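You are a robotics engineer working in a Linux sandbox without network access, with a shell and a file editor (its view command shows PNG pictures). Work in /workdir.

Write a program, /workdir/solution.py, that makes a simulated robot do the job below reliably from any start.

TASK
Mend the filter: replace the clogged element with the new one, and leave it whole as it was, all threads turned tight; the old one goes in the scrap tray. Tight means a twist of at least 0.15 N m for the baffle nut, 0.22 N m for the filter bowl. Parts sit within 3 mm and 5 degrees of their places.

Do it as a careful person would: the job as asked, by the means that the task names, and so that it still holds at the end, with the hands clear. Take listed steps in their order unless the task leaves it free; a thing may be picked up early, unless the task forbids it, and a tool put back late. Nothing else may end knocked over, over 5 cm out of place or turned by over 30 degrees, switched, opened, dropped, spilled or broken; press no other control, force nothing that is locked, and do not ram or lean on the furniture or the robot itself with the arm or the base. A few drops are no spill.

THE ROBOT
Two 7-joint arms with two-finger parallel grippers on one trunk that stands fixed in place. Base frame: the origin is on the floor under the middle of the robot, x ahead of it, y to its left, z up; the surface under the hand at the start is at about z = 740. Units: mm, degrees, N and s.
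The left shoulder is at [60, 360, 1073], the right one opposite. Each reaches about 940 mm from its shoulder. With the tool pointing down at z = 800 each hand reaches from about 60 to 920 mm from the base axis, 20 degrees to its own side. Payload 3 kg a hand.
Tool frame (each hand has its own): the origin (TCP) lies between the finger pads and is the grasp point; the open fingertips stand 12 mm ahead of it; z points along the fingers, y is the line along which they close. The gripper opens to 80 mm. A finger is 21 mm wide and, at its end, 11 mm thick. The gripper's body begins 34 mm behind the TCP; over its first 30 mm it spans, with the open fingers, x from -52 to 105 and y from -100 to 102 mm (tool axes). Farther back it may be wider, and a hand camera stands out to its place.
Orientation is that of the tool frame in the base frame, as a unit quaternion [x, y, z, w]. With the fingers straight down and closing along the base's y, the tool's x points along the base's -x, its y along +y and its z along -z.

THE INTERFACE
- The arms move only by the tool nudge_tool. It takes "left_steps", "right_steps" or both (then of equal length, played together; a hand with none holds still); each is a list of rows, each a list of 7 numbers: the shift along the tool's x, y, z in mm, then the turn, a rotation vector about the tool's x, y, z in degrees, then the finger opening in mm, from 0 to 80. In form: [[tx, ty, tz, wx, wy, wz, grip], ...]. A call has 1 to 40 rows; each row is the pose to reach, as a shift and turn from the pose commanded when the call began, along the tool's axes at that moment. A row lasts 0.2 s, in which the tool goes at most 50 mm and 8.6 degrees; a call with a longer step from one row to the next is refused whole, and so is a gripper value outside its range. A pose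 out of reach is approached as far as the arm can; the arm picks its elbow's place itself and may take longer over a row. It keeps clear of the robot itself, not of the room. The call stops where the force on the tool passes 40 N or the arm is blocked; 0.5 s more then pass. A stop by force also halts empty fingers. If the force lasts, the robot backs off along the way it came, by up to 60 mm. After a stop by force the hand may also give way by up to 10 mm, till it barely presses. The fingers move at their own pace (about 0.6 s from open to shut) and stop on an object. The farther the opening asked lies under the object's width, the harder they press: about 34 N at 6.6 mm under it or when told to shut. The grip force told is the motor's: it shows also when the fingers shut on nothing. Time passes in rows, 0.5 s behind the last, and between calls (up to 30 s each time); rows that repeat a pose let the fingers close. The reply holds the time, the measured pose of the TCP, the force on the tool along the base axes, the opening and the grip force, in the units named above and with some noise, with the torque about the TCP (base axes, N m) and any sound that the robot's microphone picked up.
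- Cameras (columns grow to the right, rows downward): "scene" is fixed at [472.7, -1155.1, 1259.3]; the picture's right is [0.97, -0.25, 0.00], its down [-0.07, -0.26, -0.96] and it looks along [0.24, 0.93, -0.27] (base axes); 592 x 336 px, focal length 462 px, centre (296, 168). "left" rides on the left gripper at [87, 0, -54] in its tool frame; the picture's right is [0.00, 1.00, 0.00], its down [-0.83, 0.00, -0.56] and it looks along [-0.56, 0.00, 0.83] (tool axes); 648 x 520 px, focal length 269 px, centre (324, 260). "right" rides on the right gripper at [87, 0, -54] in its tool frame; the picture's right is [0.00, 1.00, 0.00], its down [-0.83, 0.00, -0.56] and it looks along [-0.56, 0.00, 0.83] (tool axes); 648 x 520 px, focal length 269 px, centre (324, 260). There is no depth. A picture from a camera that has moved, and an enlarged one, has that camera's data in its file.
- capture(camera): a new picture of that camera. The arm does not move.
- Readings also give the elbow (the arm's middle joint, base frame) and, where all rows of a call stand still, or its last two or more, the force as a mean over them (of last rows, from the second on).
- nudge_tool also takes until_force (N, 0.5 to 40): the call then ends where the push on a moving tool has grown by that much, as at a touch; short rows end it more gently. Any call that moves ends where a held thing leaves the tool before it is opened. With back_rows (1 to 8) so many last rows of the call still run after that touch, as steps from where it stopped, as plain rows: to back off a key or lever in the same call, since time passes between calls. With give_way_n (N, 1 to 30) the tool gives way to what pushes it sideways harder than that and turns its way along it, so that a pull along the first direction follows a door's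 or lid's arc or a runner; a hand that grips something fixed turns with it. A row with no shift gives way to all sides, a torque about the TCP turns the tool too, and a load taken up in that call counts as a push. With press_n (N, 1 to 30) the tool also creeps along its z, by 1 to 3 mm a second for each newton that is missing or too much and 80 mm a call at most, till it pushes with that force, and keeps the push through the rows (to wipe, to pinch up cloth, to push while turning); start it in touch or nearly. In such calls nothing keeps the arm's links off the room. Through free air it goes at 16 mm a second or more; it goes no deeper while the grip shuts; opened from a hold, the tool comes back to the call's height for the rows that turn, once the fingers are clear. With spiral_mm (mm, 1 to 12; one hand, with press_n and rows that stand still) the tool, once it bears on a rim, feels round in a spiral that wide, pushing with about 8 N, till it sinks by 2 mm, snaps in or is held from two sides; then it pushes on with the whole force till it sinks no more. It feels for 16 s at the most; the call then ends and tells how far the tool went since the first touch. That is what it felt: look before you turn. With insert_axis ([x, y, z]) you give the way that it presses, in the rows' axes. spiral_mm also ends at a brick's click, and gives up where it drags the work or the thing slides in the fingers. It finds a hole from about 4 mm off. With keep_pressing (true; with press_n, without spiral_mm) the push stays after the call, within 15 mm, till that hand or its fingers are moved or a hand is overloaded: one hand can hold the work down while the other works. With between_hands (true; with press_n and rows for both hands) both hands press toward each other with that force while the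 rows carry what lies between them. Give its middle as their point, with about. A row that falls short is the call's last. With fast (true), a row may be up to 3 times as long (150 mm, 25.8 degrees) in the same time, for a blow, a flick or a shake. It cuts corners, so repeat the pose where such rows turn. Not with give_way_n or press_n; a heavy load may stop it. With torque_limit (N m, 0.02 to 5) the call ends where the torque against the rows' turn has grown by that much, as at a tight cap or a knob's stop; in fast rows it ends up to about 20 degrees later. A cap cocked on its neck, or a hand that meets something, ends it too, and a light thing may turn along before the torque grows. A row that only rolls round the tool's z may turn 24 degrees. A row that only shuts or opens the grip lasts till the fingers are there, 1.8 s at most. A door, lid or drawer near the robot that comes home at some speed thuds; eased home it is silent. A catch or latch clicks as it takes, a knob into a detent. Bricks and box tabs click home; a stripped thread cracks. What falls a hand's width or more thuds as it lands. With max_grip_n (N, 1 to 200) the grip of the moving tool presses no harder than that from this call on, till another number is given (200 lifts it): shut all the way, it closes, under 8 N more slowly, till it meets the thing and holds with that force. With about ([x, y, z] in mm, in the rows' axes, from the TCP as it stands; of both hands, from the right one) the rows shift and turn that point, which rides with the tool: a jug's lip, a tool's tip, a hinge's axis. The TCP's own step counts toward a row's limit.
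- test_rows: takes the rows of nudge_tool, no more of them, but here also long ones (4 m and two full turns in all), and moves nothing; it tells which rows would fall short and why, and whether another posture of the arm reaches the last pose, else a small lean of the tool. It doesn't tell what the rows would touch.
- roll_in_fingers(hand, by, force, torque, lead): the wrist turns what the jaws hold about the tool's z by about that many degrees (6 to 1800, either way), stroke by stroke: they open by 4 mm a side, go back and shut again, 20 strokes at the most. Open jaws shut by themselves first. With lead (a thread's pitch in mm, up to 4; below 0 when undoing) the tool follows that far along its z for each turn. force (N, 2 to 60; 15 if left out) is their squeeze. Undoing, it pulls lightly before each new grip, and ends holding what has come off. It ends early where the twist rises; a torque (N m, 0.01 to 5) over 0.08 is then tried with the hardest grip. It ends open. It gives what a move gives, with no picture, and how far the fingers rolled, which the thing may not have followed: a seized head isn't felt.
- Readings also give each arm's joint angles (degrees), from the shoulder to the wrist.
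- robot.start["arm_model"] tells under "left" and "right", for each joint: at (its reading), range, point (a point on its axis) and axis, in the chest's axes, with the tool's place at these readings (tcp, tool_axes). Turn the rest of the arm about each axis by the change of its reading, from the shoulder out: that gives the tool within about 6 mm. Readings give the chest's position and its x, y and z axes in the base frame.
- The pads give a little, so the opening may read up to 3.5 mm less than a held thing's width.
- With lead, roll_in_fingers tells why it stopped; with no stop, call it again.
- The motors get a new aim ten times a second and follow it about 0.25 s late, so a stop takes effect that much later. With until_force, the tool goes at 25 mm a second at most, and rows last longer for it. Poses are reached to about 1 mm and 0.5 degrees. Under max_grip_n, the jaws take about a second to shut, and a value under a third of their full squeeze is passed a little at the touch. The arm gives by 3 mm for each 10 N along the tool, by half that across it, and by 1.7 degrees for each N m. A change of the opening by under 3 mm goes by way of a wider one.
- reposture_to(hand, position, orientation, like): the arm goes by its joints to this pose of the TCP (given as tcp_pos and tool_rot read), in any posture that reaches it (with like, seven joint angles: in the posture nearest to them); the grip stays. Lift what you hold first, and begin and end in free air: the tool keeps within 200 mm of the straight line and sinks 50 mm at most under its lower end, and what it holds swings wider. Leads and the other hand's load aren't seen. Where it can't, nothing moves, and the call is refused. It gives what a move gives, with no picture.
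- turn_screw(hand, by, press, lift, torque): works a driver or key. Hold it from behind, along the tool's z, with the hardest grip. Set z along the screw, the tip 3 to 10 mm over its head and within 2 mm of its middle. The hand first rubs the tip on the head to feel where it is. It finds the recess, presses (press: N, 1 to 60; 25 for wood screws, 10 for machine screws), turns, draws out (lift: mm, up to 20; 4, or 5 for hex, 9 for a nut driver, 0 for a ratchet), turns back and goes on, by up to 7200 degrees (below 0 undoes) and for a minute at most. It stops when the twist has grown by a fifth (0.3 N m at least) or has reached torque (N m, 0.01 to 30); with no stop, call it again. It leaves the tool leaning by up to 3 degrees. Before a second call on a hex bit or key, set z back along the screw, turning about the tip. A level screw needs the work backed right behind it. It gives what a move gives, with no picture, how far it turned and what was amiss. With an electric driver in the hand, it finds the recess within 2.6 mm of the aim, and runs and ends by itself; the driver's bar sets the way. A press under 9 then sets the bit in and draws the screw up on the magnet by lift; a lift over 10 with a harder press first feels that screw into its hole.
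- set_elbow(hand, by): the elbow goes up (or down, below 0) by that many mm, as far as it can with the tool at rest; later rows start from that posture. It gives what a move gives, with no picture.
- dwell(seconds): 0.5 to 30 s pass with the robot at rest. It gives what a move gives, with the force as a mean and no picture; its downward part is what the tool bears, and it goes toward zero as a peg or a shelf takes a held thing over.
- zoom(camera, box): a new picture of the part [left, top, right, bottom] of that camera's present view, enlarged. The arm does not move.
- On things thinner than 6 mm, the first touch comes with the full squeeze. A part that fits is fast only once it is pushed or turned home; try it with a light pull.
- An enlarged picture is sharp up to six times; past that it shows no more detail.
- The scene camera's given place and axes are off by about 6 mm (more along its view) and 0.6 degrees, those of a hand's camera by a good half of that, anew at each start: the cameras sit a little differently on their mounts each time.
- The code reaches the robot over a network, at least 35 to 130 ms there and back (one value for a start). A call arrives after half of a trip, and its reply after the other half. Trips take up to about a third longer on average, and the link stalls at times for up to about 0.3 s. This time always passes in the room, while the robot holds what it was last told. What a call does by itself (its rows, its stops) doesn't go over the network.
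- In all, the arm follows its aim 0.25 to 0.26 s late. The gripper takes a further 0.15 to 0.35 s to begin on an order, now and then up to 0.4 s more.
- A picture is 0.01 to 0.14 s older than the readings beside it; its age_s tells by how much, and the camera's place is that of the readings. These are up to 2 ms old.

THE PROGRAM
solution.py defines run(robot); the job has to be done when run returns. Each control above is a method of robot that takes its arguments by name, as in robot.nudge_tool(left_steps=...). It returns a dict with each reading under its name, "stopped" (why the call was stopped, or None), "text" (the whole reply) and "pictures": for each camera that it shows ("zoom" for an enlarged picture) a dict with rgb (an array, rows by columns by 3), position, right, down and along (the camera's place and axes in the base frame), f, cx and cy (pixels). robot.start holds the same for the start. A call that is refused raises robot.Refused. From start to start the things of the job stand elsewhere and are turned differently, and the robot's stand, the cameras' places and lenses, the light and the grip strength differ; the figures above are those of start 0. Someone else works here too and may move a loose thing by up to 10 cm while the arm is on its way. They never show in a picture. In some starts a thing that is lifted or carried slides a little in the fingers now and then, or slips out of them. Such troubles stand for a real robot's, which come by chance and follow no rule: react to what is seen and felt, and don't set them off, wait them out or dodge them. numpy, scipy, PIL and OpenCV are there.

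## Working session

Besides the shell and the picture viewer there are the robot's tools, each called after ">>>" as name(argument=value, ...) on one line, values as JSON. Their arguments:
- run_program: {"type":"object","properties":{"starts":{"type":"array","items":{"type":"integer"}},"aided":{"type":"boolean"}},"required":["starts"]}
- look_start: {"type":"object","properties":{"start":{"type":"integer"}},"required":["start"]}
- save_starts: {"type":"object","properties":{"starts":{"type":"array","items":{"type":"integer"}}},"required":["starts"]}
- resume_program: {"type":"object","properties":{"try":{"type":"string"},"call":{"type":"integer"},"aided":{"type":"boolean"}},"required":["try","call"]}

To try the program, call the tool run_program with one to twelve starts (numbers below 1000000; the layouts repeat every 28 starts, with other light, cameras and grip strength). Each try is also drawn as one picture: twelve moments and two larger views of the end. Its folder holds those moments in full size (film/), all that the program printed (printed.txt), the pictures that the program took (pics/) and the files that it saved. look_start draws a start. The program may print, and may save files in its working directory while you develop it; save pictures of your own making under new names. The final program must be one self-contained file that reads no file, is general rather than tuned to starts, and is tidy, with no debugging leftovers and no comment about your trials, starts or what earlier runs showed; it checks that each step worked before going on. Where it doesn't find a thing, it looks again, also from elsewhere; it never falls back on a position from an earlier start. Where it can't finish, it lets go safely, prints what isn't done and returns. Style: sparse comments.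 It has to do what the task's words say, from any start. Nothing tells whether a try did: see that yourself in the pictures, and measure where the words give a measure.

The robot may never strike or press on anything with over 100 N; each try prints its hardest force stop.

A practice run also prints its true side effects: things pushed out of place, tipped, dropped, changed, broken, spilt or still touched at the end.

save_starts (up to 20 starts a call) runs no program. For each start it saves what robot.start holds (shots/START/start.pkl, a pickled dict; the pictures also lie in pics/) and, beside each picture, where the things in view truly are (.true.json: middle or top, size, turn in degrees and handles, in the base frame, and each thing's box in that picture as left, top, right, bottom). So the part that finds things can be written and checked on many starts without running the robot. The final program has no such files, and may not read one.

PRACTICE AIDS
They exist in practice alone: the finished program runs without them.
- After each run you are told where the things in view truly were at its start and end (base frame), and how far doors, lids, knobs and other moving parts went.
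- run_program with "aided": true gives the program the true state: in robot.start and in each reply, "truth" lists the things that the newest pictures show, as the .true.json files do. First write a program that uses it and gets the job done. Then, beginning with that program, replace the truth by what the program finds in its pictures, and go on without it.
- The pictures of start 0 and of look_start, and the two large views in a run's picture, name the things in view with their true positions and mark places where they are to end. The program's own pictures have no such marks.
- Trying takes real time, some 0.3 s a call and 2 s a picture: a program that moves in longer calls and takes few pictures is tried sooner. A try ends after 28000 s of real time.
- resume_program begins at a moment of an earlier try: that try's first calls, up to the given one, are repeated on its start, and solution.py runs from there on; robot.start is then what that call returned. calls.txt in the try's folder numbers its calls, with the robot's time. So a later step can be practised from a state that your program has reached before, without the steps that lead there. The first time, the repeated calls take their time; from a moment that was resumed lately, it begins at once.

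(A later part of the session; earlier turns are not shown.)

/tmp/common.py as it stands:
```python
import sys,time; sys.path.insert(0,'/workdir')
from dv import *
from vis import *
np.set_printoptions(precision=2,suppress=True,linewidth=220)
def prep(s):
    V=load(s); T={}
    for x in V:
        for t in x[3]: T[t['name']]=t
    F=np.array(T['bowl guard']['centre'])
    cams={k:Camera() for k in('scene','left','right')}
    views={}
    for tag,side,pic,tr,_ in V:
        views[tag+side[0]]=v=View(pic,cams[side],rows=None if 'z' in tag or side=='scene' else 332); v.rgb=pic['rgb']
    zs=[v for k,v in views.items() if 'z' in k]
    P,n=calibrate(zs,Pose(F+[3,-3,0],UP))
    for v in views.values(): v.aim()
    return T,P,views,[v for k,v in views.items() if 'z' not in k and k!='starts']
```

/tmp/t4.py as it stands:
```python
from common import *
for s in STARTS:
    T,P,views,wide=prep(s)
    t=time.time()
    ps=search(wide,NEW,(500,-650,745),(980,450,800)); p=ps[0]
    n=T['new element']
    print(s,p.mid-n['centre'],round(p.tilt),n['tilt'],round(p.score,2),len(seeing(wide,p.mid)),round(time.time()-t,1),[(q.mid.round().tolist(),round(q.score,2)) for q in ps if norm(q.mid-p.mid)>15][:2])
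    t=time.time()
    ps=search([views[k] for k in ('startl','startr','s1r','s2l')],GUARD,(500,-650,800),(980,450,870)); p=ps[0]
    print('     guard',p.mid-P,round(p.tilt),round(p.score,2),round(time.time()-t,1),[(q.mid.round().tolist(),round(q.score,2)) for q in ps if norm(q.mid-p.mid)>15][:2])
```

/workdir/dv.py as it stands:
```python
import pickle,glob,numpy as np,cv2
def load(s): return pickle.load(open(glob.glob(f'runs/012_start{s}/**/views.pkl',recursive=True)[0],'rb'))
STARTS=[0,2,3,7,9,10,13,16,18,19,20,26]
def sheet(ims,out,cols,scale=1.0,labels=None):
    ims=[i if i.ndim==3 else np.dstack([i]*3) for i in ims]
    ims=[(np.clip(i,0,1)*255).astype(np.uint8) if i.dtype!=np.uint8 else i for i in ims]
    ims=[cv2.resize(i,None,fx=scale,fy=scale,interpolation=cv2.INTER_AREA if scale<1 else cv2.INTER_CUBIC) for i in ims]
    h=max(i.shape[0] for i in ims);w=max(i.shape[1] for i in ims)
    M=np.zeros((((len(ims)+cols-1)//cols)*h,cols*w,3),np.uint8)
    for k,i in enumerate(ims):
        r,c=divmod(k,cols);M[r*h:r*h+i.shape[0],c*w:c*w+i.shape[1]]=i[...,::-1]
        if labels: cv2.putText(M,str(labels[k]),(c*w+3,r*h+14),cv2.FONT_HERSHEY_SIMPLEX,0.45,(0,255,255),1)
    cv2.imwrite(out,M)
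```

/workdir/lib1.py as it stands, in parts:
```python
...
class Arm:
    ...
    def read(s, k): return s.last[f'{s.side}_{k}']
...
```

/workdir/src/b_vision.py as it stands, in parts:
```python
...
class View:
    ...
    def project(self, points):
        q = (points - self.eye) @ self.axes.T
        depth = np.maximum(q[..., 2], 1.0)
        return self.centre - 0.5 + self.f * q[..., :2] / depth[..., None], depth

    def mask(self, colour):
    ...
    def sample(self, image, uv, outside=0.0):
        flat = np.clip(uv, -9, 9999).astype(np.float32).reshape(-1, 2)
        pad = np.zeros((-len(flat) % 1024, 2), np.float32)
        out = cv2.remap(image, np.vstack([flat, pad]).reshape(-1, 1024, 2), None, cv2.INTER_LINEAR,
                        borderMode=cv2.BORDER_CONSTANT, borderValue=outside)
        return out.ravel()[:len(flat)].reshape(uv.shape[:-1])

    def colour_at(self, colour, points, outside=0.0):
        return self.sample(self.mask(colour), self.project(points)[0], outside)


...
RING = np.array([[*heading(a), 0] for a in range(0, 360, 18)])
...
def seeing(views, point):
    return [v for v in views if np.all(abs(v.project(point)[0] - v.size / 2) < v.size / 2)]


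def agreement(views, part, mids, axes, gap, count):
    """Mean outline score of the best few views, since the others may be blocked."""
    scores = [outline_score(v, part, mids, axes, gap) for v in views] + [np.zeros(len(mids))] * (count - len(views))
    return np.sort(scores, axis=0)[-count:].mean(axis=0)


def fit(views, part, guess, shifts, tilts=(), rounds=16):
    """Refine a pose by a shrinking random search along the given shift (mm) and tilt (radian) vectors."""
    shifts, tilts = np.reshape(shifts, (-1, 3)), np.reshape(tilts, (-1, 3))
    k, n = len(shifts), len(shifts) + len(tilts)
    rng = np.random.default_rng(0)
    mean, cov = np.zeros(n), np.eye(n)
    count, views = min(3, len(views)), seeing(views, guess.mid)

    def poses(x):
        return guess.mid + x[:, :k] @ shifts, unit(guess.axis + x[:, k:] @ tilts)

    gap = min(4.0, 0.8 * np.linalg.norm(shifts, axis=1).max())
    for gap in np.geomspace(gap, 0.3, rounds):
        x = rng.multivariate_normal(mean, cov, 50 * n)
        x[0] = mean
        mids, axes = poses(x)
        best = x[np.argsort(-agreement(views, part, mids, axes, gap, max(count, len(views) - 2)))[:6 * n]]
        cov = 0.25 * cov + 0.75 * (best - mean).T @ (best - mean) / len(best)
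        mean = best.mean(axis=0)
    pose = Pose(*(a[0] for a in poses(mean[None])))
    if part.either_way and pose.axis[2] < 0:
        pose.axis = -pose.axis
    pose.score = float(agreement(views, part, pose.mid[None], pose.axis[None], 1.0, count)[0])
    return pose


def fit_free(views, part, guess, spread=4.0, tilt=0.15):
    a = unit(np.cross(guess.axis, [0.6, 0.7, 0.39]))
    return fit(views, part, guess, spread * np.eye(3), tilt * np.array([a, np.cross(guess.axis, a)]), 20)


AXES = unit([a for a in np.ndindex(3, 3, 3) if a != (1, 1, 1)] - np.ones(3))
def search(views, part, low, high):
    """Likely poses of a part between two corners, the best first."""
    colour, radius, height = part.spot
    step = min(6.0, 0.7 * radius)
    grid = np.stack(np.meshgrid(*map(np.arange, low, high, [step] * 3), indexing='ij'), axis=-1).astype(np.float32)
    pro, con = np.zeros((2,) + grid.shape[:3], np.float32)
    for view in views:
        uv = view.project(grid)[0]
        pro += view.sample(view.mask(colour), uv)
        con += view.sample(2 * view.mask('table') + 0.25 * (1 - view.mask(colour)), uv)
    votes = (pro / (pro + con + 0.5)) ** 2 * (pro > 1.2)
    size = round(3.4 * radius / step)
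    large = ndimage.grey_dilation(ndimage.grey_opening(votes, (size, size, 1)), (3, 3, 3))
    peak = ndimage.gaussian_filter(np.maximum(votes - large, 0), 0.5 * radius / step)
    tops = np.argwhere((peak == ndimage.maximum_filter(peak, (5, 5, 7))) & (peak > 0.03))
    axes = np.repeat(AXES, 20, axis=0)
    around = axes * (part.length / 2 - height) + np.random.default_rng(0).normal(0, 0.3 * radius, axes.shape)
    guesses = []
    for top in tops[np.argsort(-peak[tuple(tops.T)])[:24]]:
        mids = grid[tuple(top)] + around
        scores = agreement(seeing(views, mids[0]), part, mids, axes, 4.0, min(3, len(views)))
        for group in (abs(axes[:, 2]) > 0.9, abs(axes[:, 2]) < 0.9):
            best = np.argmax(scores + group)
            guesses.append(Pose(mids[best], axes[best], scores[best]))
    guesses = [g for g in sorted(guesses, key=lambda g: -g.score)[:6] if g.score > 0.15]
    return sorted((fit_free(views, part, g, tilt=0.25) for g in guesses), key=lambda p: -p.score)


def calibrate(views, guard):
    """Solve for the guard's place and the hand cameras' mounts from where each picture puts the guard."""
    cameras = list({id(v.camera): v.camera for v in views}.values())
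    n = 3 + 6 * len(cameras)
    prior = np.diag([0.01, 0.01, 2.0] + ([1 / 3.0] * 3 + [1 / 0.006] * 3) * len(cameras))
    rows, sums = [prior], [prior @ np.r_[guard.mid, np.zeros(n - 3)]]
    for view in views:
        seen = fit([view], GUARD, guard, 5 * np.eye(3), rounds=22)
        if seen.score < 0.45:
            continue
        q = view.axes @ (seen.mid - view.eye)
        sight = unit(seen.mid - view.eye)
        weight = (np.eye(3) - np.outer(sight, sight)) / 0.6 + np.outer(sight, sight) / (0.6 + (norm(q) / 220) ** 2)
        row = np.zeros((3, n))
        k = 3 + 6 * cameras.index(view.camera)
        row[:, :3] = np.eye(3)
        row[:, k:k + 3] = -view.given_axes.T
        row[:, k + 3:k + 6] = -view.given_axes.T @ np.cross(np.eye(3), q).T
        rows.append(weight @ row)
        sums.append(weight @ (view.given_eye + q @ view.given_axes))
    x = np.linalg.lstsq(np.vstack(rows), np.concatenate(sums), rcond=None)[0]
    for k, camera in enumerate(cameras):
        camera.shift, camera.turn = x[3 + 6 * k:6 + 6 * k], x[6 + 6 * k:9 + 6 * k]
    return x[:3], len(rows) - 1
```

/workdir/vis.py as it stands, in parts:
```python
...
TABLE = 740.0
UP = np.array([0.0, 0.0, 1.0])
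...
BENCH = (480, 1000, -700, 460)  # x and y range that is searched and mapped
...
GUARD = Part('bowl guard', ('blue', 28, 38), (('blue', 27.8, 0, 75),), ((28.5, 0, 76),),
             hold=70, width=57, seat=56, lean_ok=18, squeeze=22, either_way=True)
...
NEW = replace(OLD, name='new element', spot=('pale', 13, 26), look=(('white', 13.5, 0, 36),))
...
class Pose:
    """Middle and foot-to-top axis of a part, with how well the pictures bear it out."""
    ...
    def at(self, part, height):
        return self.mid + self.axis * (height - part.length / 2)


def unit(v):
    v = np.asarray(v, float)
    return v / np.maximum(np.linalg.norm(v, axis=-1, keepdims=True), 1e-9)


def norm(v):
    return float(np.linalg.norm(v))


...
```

```bash
cd /workdir && python3 - <<'EOF'
s=open('src/b_vision.py').read()
i=s.index("    axes = np.repeat"); j=s.index('def calibrate')
s=s[:i]+'''    axes = np.repeat(AXES, 16, axis=0)
    around = axes * (part.length / 2 - height) + np.random.default_rng(0).normal(0, 0.3 * radius, axes.shape)
    guesses = []
    for top in grid[tuple(tops[np.argsort(-peak[tuple(tops.T)])[:16]].T)]:
        best = np.argmax(agreement(seeing(views, top), part, top + around, axes, 4.0, min(3, len(views))))
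        for guess in (Pose(top + UP * (part.length / 2 - height), UP), Pose(top + around[best], axes[best])):
            guesses.append(fit(views, part, guess, 0.4 * radius * np.eye(3), rounds=5))
    guesses = [g for g in sorted(guesses, key=lambda g: -g.score)[:6] if g.score > 0.1]
    return sorted((fit_free(views, part, g, tilt=0.2) for g in guesses), key=lambda p: -p.score)


'''+s[j:]
s=s.replace("for gap in np.geomspace(gap, 0.3, rounds):","for gap in np.maximum(gap * 0.85 ** np.arange(rounds), 0.3):")
open('src/b_vision.py','w').write(s)
EOF
cat src/a_base.py src/b_vision.py > vis.py; python3 /tmp/t4.py 
```

```text
0 [0.57 1.18 0.2 ] 37 37 0.82 8 9.0 [([825.0, -447.0, 754.0], 0.5), ([825.0, -447.0, 754.0], 0.5)]
     guard [ 0.27 -1.12  0.23] 0 0.63 1.2 []
2 [  30.69 -326.4    -8.02] 53 0 0.52 4 5.8 [([952.0, 69.0, 750.0], 0.45), ([952.0, 74.0, 757.0], 0.45)]
     guard [-0.19 -0.52 -0.44] 0 0.63 0.8 [([713.0, -29.0, 827.0], 0.3)]
3 [-0.32 -0.89 -0.02] 4 0 0.72 4 4.4 [([822.0, -397.0, 755.0], 0.53), ([822.0, -397.0, 755.0], 0.53)]
     guard [-0.14  0.33  0.5 ] 0 0.59 0.7 []
7 [ 0.01 -1.18  0.82] 3 0 0.66 3 4.7 [([824.0, -348.0, 756.0], 0.48), ([824.0, -348.0, 756.0], 0.48)]
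     guard [ 0.43 -1.26  0.78] 1 0.48 0.7 []
9 [191.15 146.72  -2.03] 44 0 0.42 7 6.6 [([821.0, -447.0, 759.0], 0.35), ([649.0, -453.0, 757.0], 0.33)]
     guard [-0.19  0.13  0.14] 1 0.56 1.1 []
10 [  17.12 -267.23  -21.29] 57 0 0.54 4 6.8 [([932.0, -304.0, 754.0], 0.43), ([653.0, -469.0, 744.0], 0.33)]
     guard [ 0.04 -0.42  0.04] 1 0.66 1.1 [([741.0, -75.0, 789.0], 0.4)]
13 [-0.23 -0.36  1.47] 89 90 0.76 9 9.1 [([824.0, -448.0, 757.0], 0.5), ([927.0, -43.0, 763.0], 0.36)]
     guard [0.12 0.38 0.46] 0 0.54 0.9 [([741.0, -74.0, 790.0], 0.39)]
16 [0.79 0.23 0.98] 88 90 0.77 7 5.5 [([824.0, -398.0, 753.0], 0.48), ([824.0, -398.0, 753.0], 0.48)]
     guard [-0.07 -0.18  0.9 ] 0 0.62 0.6 [([747.0, -52.0, 790.0], 0.41)]
18 [ 1.25 -0.43  0.07] 5 0 0.67 5 4.7 [([825.0, -347.0, 753.0], 0.52), ([825.0, -347.0, 753.0], 0.52)]
     guard [-0.03 -0.14 -0.34] 1 0.6 0.8 []
19 [-1.18  0.77  1.92] 0 0 0.87 9 6.1 [([825.0, -346.0, 754.0], 0.48), ([825.0, -346.0, 754.0], 0.48)]
     guard [-0.13  1.16  2.18] 0 0.5 0.7 [([743.0, 30.0, 795.0], 0.39)]
20 [ 0.51 -0.72 -0.97] 1 0 0.84 9 10.4 [([824.0, -496.0, 753.0], 0.53), ([824.0, -497.0, 755.0], 0.52)]
     guard [-0.14 -0.17  0.76] 0 0.6 1.1 []
26 [-1.22 -0.67 -1.03] 1 0 0.87 8 6.9 [([822.0, -449.0, 753.0], 0.51), ([822.0, -449.0, 753.0], 0.51)]
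     guard [-0.17 -0.56  0.11] 1 0.57 0.9 []
```

```bash
cd /workdir && cat > /tmp/t6.py <<'EOF'
from common import *
ims=[]
for s in (2,9,10):
    T,P,allv,views=prep(s); part=NEW
    n=np.array(T['new element']['centre'])
    colour, radius, height = part.spot
    step = min(6.0, 0.7 * radius); low,high=(500,-650,745),(980,450,800)
    grid = np.stack(np.meshgrid(*map(np.arange, low, high, [step] * 3), indexing='ij'), axis=-1).astype(np.float32)
    pro, con = np.zeros((2,) + grid.shape[:3], np.float32)
    for view in views:
        uv = view.project(grid)[0]
        pro += view.sample(view.mask(colour), uv)
        con += view.sample(2 * view.mask('table') + 0.25 * (1 - view.mask(colour)), uv)
    votes = (pro / (pro + con + 0.5)) ** 2 * (pro > 1.2)
    size = round(3.4 * radius / step)
    large = ndimage.grey_dilation(ndimage.grey_opening(votes, (size, size, 1)), (3, 3, 3))
    peak = ndimage.gaussian_filter(np.maximum(votes - large, 0), 0.5 * radius / step)
    tops = np.argwhere((peak == ndimage.maximum_filter(peak, (5, 5, 7))) & (peak > 0.03))
    tops=tops[np.argsort(-peak[tuple(tops.T)])]
    G=grid[tuple(tops.T)]
    k=np.argmin(np.linalg.norm(G-n,axis=1)); print(s,'rank',k,'of',len(G),G[k]-n,peak[tuple(tops[k])],peak[tuple(tops[min(15,len(tops)-1)])])
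    print(G[:18].astype(int).tolist())
    ims+= [votes.max(2),peak.max(2)*3]
sheet(ims,'/tmp/o.png',2,3)
EOF
python3 /tmp/t6.py
```

```text
2 rank 29 of 40 [ 6. -3. 11.] 0.17201865 0.46382686
[[650, -410, 751], [836, -404, 745], [920, -80, 799], [908, 28, 799], [644, -452, 799], [932, 52, 775], [644, -488, 793], [974, -626, 745], [920, -512, 799], [920, -488, 799], [914, -548, 799], [974, -146, 751], [914, -440, 799], [686, -458, 775], [974, 70, 775], [914, -32, 799], [716, -650, 757], [974, -110, 745]]
9 rank 25 of 41 [-7. -5. 11.] 0.30737635 0.44254628
[[908, -176, 799], [938, -230, 775], [914, -218, 799], [644, -500, 799], [644, -536, 787], [914, -38, 769], [974, -308, 745], [650, -446, 769], [668, -488, 799], [824, -446, 763], [938, -68, 745], [968, -584, 745], [968, -632, 745], [968, -530, 745], [968, -554, 745], [794, -530, 799], [944, -620, 769], [944, -584, 769]]
10 rank 20 of 64 [-4. -1.  3.] 0.3840585 0.50142854
[[932, -206, 745], [932, -248, 745], [926, -302, 745], [926, -80, 769], [896, -98, 799], [884, -236, 799], [920, -488, 799], [920, -524, 799], [836, -452, 745], [920, -602, 799], [644, -440, 787], [938, -608, 781], [938, -638, 781], [974, -230, 769], [680, -500, 799], [650, -494, 745], [950, -134, 799], [974, -146, 775]]
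```

```bash
cd /workdir && python3 - <<'EOF'
s=open('src/b_vision.py').read()
i=s.index("    large = ndimage"); j=s.index('    tops = np.argwhere')
s=s[:i]+'''    large = ndimage.maximum_filter(ndimage.minimum_filter(votes > 0.2, (size, size, 1)), (size + 4, size + 4, 3))
    peak = ndimage.gaussian_filter(votes * ~large, 0.5 * radius / step)
'''+s[j:]
s=s.replace("[:16]].T)]","[:24]].T)]")
open('src/b_vision.py','w').write(s)
s=open('/tmp/t6.py').read()
i=s.index("    large = ndimage"); j=s.index('    tops = np.argwhere')
s=s[:i]+'''    large = ndimage.maximum_filter(ndimage.minimum_filter(votes > 0.2, (size, size, 1)), (size + 4, size + 4, 3))
    peak = ndimage.gaussian_filter(votes * ~large, 0.5 * radius / step)
'''+s[j:]
s=s.replace("in (2,9,10)","in STARTS").replace("    print(G[:18]","    if s in (2,9): print(G[:18]")
open('/tmp/t6.py','w').write(s)
EOF
cat src/a_base.py src/b_vision.py > vis.py; python3 /tmp/t6.py;  python3 /tmp/t4.py | grep -v guard
```

```text
0 rank 0 of 42 [ 2.  4. -7.] 0.7964771 0.36999005
2 rank 26 of 35 [ 6. -3. 11.] 0.17201865 0.45328894
[[926, 52, 781], [908, 28, 799], [836, -404, 745], [920, -80, 799], [650, -410, 745], [644, -452, 799], [644, -488, 793], [920, -512, 799], [920, -488, 799], [914, -548, 799], [914, -440, 799], [974, -146, 751], [974, -626, 745], [914, -38, 799], [716, -650, 757], [692, -608, 799], [974, -116, 745], [962, 22, 775]]
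3 rank 0 of 47 [  2.  -5. -13.] 0.68027276 0.4168881
7 rank 3 of 50 [ 1. -4. -7.] 0.64944494 0.47251558
9 rank 23 of 37 [-7. -5. 11.] 0.30737635 0.3724485
[[908, -182, 799], [938, -230, 775], [914, -218, 799], [644, -500, 799], [644, -536, 787], [974, -314, 745], [644, -446, 775], [824, -446, 763], [968, -584, 745], [968, -632, 745], [968, -530, 745], [968, -554, 745], [944, -620, 769], [944, -584, 769], [944, -554, 769], [914, -596, 799], [914, -530, 799], [914, -536, 799]]
10 rank 15 of 52 [-4. -1.  3.] 0.3840585 0.3840585
13 rank 6 of 37 [ 4.  0. -1.] 0.5907502 0.43186072
16 rank 0 of 48 [-1.  1. -1.] 0.8042369 0.5774477
18 rank 14 of 36 [-3. -3.  5.] 0.5425405 0.5053882
19 rank 1 of 64 [ -4.   1. -13.] 0.7178626 0.5201362
20 rank 0 of 52 [  1.   0. -13.] 0.6938606 0.35975087
26 rank 0 of 57 [-3. -5. -9.] 0.7476848 0.39924046
0 [0.57 1.18 0.2 ] 37 37 0.82 8 6.8 [([825.0, -447.0, 754.0], 0.5), ([825.0, -447.0, 754.0], 0.5)]
2 [  30.69 -326.4    -8.02] 53 0 0.52 4 7.0 [([953.0, 70.0, 749.0], 0.45), ([949.0, 66.0, 753.0], 0.42)]
3 [-0.32 -0.89 -0.02] 4 0 0.72 4 5.6 [([822.0, -397.0, 755.0], 0.53), ([822.0, -397.0, 755.0], 0.53)]
7 [ 0.01 -1.18  0.82] 3 0 0.66 3 7.2 [([824.0, -348.0, 756.0], 0.48), ([824.0, -348.0, 756.0], 0.48)]
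9 [ 0.45 -0.21  0.39] 2 0 0.7 8 7.6 [([932.0, -24.0, 756.0], 0.42), ([821.0, -447.0, 759.0], 0.35)]
10 [-0.05  0.26 -0.76] 0 0 0.84 7 11.1 [([827.0, -448.0, 751.0], 0.54), ([824.0, -448.0, 755.0], 0.49)]
13 [-0.23 -0.36  1.47] 89 90 0.76 9 9.1 [([824.0, -448.0, 757.0], 0.5), ([824.0, -448.0, 757.0], 0.5)]
16 [0.79 0.23 0.98] 88 90 0.77 7 9.8 [([824.0, -398.0, 753.0], 0.48), ([824.0, -398.0, 753.0], 0.48)]
18 [ 1.25 -0.43  0.07] 5 0 0.67 5 7.4 [([825.0, -347.0, 753.0], 0.52), ([825.0, -347.0, 753.0], 0.52)]
19 [-1.18  0.77  1.92] 0 0 0.87 9 8.9 [([825.0, -346.0, 754.0], 0.48), ([825.0, -346.0, 754.0], 0.48)]
20 [ 0.51 -0.72 -0.97] 1 0 0.84 9 11.7 [([824.0, -496.0, 753.0], 0.53), ([824.0, -497.0, 755.0], 0.52)]
26 [-1.22 -0.67 -1.03] 1 0 0.87 8 9.6 [([822.0, -449.0, 753.0], 0.51), ([822.0, -449.0, 753.0], 0.51)]
```

```bash
cd /workdir && python3 - <<'EOF'
s=open('src/b_vision.py').read()
i=s.index("    axes = np.repeat"); j=s.index('def calibrate')
s=s[:i]+'''    guesses = []
    for top in grid[tuple(tops[np.argsort(-peak[tuple(tops.T)])[:64]].T)]:
        for axes in (np.tile(UP, (120, 1)), np.repeat(AXES, 8, axis=0)):
            mids = top + axes * (part.length / 2 - height) + rng.normal(0, 0.35 * radius, axes.shape)
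            scores = agreement(seeing(views, top), part, mids, axes, 4.0, min(3, len(views)))
            guesses.append(Pose(mids[scores.argmax()], axes[scores.argmax()], scores.max()))
    guesses = [fit(views, part, g, 3 * np.eye(3), rounds=5) for g in best_first(guesses)[:16] if g.score > 0.05]
    return best_first(fit_free(views, part, g, tilt=0.2) for g in best_first(guesses)[:5])


def best_first(poses):
    return sorted(poses, key=lambda pose: -pose.score)


'''+s[j:]
s=s.replace("    guesses = []\n    for top in grid","    rng, guesses = np.random.default_rng(0), []\n    for top in grid")
open('src/b_vision.py','w').write(s)
EOF
cat src/a_base.py src/b_vision.py > vis.py;  python3 /tmp/t4.py 
```

```text
0 [0.57 1.18 0.2 ] 37 37 0.82 8 5.0 [([825.0, -447.0, 754.0], 0.5), ([825.0, -447.0, 754.0], 0.5)]
     guard [ 0.27 -1.13  0.25] 0 0.63 0.8 []
2 [-0.34 -0.02 -1.01] 1 0 0.76 9 8.9 [([825.0, -397.0, 750.0], 0.52), ([823.0, -397.0, 752.0], 0.51)]
     guard [-0.19 -0.5  -0.41] 0 0.63 1.0 [([742.0, -51.0, 817.0], 0.27)]
3 [-0.31 -0.89 -0.01] 4 0 0.72 4 5.2 [([822.0, -397.0, 755.0], 0.53), ([656.0, -397.0, 751.0], 0.36)]
     guard [-0.13  0.32  0.52] 0 0.58 0.8 []
7 [ 0.   -1.18  0.81] 3 0 0.66 3 3.8 [([824.0, -348.0, 756.0], 0.48), ([823.0, -347.0, 757.0], 0.47)]
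     guard [  6.85   3.88 -16.88] 24 0.22 0.7 [([731.0, 8.0, 799.0], 0.2)]
9 [ 0.43 -0.22  0.4 ] 2 0 0.7 8 7.3 [([932.0, -24.0, 756.0], 0.42), ([734.0, -176.0, 773.0], 0.37)]
     guard [-0.2   0.13  0.14] 1 0.56 0.8 [([740.0, -106.0, 792.0], 0.36)]
10 [-0.05  0.26 -0.76] 0 0 0.84 7 7.2 [([827.0, -448.0, 751.0], 0.54), ([827.0, -448.0, 751.0], 0.54)]
     guard [ 0.04 -0.43  0.03] 1 0.66 0.9 []
13 [-0.24 -0.36  1.46] 89 90 0.76 9 6.5 [([824.0, -448.0, 757.0], 0.5), ([824.0, -448.0, 757.0], 0.5)]
     guard [0.12 0.36 0.43] 0 0.54 0.8 []
16 [0.66 0.74 1.5 ] 88 90 0.76 7 6.9 [([824.0, -398.0, 753.0], 0.48), ([960.0, -219.0, 750.0], 0.37)]
     guard [-0.08 -0.18  0.9 ] 0 0.62 0.6 []
18 [ 1.23 -0.43  0.08] 5 0 0.67 5 6.1 [([825.0, -347.0, 754.0], 0.52), ([825.0, -347.0, 753.0], 0.52)]
     guard [-0.04 -0.14 -0.34] 1 0.6 1.0 []
19 [-1.19  0.76  1.94] 0 0 0.88 9 8.3 [([825.0, -346.0, 754.0], 0.48), ([652.0, -355.0, 745.0], 0.37)]
     guard [-0.14  1.14  2.18] 0 0.5 0.8 [([737.0, 1.0, 797.0], 0.42)]
20 [ 0.5  -0.72 -0.95] 1 0 0.84 9 7.3 [([824.0, -496.0, 753.0], 0.53), ([824.0, -496.0, 754.0], 0.52)]
     guard [-0.13 -0.17  0.79] 0 0.6 1.0 []
26 [-1.22 -0.66 -1.03] 1 0 0.87 8 8.2 [([822.0, -449.0, 753.0], 0.51), ([822.0, -449.0, 753.0], 0.51)]
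     guard [-0.17 -0.56  0.12] 1 0.57 1.1 []
```

```bash
cd /workdir && python3 - <<'EOF'
s=open('src/b_vision.py').read()
s=s.replace('''        for axes in (np.tile(UP, (120, 1)), np.repeat(AXES, 8, axis=0)):
            mids = top + axes * (part.length / 2 - height) + rng.normal(0, 0.35 * radius, axes.shape)
''','''        for floor in (low[2], None, 'any axis'):
            axes = np.repeat(AXES, 8, axis=0) if floor == 'any axis' else np.tile(UP, (100, 1))
            mids = top + axes * (part.length / 2 - height) + rng.normal(0, 0.35 * radius, axes.shape)
            if floor == low[2]:
                mids[:, 2] = floor + part.length / 2
''')
open('src/b_vision.py','w').write(s)
EOF
cat > src/c_map.py <<'EOF'

# ---------------------------------------------------------------- the bench

CELL = 2.0
CELLS = np.dstack(np.mgrid[BENCH[0]:BENCH[1]:CELL, BENCH[2]:BENCH[3]:CELL]).astype(np.float32)
MARGINS = ((0, 6.0), (3, 2.0), (7, 0.7), (13, 0.25))  # gap in mm, and the cost of being nearer


def level(z):
    return np.dstack([CELLS, np.full(CELLS.shape[:2], z, np.float32)])


def reach_of(point):
    return np.linalg.norm(CELLS - point[:2], axis=-1)


def disc(radius):
    return cv2.getStructuringElement(cv2.MORPH_ELLIPSE, (2 * round(radius / CELL) + 1,) * 2)


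def cell_of(points):
    index = np.rint((points[..., :2] - CELLS[0, 0]) / CELL).astype(int)
    return np.clip(index[..., 0], 0, CELLS.shape[0] - 1), np.clip(index[..., 1], 0, CELLS.shape[1] - 1)


def skin(part, pose, grow=0.0):
    """Points all over a part."""
    a = unit(np.cross(pose.axis, [0.6, 0.7, 0.39]))
    ring = RING[:, :2] @ [a, np.cross(pose.axis, a)]
    return [np.vstack([pose.at(part, z) + (r + grow) * ring for z in (z0 - grow, z1 + grow)]) for r, z0, z1 in part.body]


def hull(views, loose):
    """Heights under which no picture shows the table, and the patch that is seen to be table."""
    grid = level(TABLE)[::2, ::2]
    known = []
    for view in views:
        mask = np.zeros_like(view.light)
        for part, pose in loose.items():
            for piece in skin(part, pose, 3.0):
                uv, depth = view.project(piece)
                if depth.min() > 1:
                    cv2.fillConvexPoly(mask, cv2.convexHull(np.clip(uv, -9999, 9999).astype(np.int32)), 1.0)
        known.append(mask)
    height = np.full(grid.shape[:2], TABLE, np.float32)
    solid = np.ones(height.shape, bool)
    for z in np.r_[TABLE + 3:TABLE + 60:4, TABLE + 60:TABLE + 215:10]:
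        points = grid[solid] + [0, 0, z - TABLE]
        free, stuff = np.zeros((2, len(points)))
        for view, mask in zip(views, known):
            uv = view.project(points)[0]
            clear = view.mask('table') + view.mask('green') * (z > TABLE + 15) + view.mask('red') * (z > TABLE + 31)
            free += view.sample(clear, uv) > 0.6
            stuff += view.sample(1 - mask, uv) > 0.5
        solid[solid] = (free < 1 + (stuff > 5)) & (stuff > 0)
        if z == TABLE + 3:
            bare = (free >= 2).reshape(height.shape)
        height[solid] = z + 2
    size = CELLS.shape[1::-1]
    return (cv2.resize(ndimage.median_filter(height, 3), size, interpolation=cv2.INTER_NEAREST),
            cv2.resize(ndimage.median_filter(bare.astype(np.uint8), 3), size, interpolation=cv2.INTER_NEAREST) > 0)


def find_tray(views):
    """Middle, long side's bearing and area of the red tray."""
    rim = level(TABLE + 22)
    red = sum(v.colour_at('red', rim) for v in views)
    table = sum(v.colour_at('table', rim) for v in views)
    labels, n = ndimage.label((red > 0.7) & (red > 1.5 * table))
    if not n:
        return None
    middle, sides, angle = cv2.minAreaRect(CELLS[labels == np.bincount(labels.ravel())[1:].argmax() + 1])
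    return np.array(middle), sides, angle
EOF
cat src/a_base.py src/b_vision.py src/c_map.py > vis.py
cat > /tmp/t7.py <<'EOF'
from common import *
ims=[]
for s in STARTS:
    T,P,allv,views=prep(s)
    n=T['new element']; 
    ps=search(views,NEW,np.array(n['centre'])-[30,30,n['centre'][2]-740],np.array(n['centre'])+30); p=ps[0]
    t=time.time()
    H,bare=hull(views,{NEW:p,GUARD:Pose(P,UP)})
    tr=find_tray(views)
    print(s,round(time.time()-t,1),tr[0]-T['scrap tray']['centre'][:2],np.round(tr[1]),round(tr[2]),T['scrap tray']['yaw'])
    im=cv2.applyColorMap(np.clip((H-740)*2,0,255).astype(np.uint8),cv2.COLORMAP_TURBO)[...,::-1].copy()
    im[(H<741)&~bare]=(0,0,0)
    i,j=cell_of(p.mid); cv2.circle(im,(int(j),int(i)),7,(255,255,255),1)
    ims.append(im)
sheet(ims,'/tmp/o.png',3,1,STARTS)
EOF
python3 /tmp/t7.py
```

```text
0 0.6 [0. 0.] [140. 120.] 90 -90.0
2 0.6 [-2.  1.] [142. 116.] 90 -90.0
3 0.5 [-1. -2.] [136. 114.] 90 -90.0
7 0.5 [-1.  0.] [140. 114.] 90 -90.0
9 0.5 [-2.  0.] [140. 116.] 90 -90.0
10 0.5 [-1.  2.] [140. 114.] 90 -90.0
13 0.5 [-2.  1.] [142. 116.] 90 -90.0
16 0.7 [-2.  1.] [138. 116.] 90 -90.0
18 0.6 [-2.  2.] [140. 116.] 90 -90.0
19 0.7 [-0.12  1.39] [142. 117.] 86 -93.0
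20 0.7 [1. 0.] [140. 118.] 90 -90.0
26 0.8 [-2. -1.] [116. 138.] 0 -90.0
```

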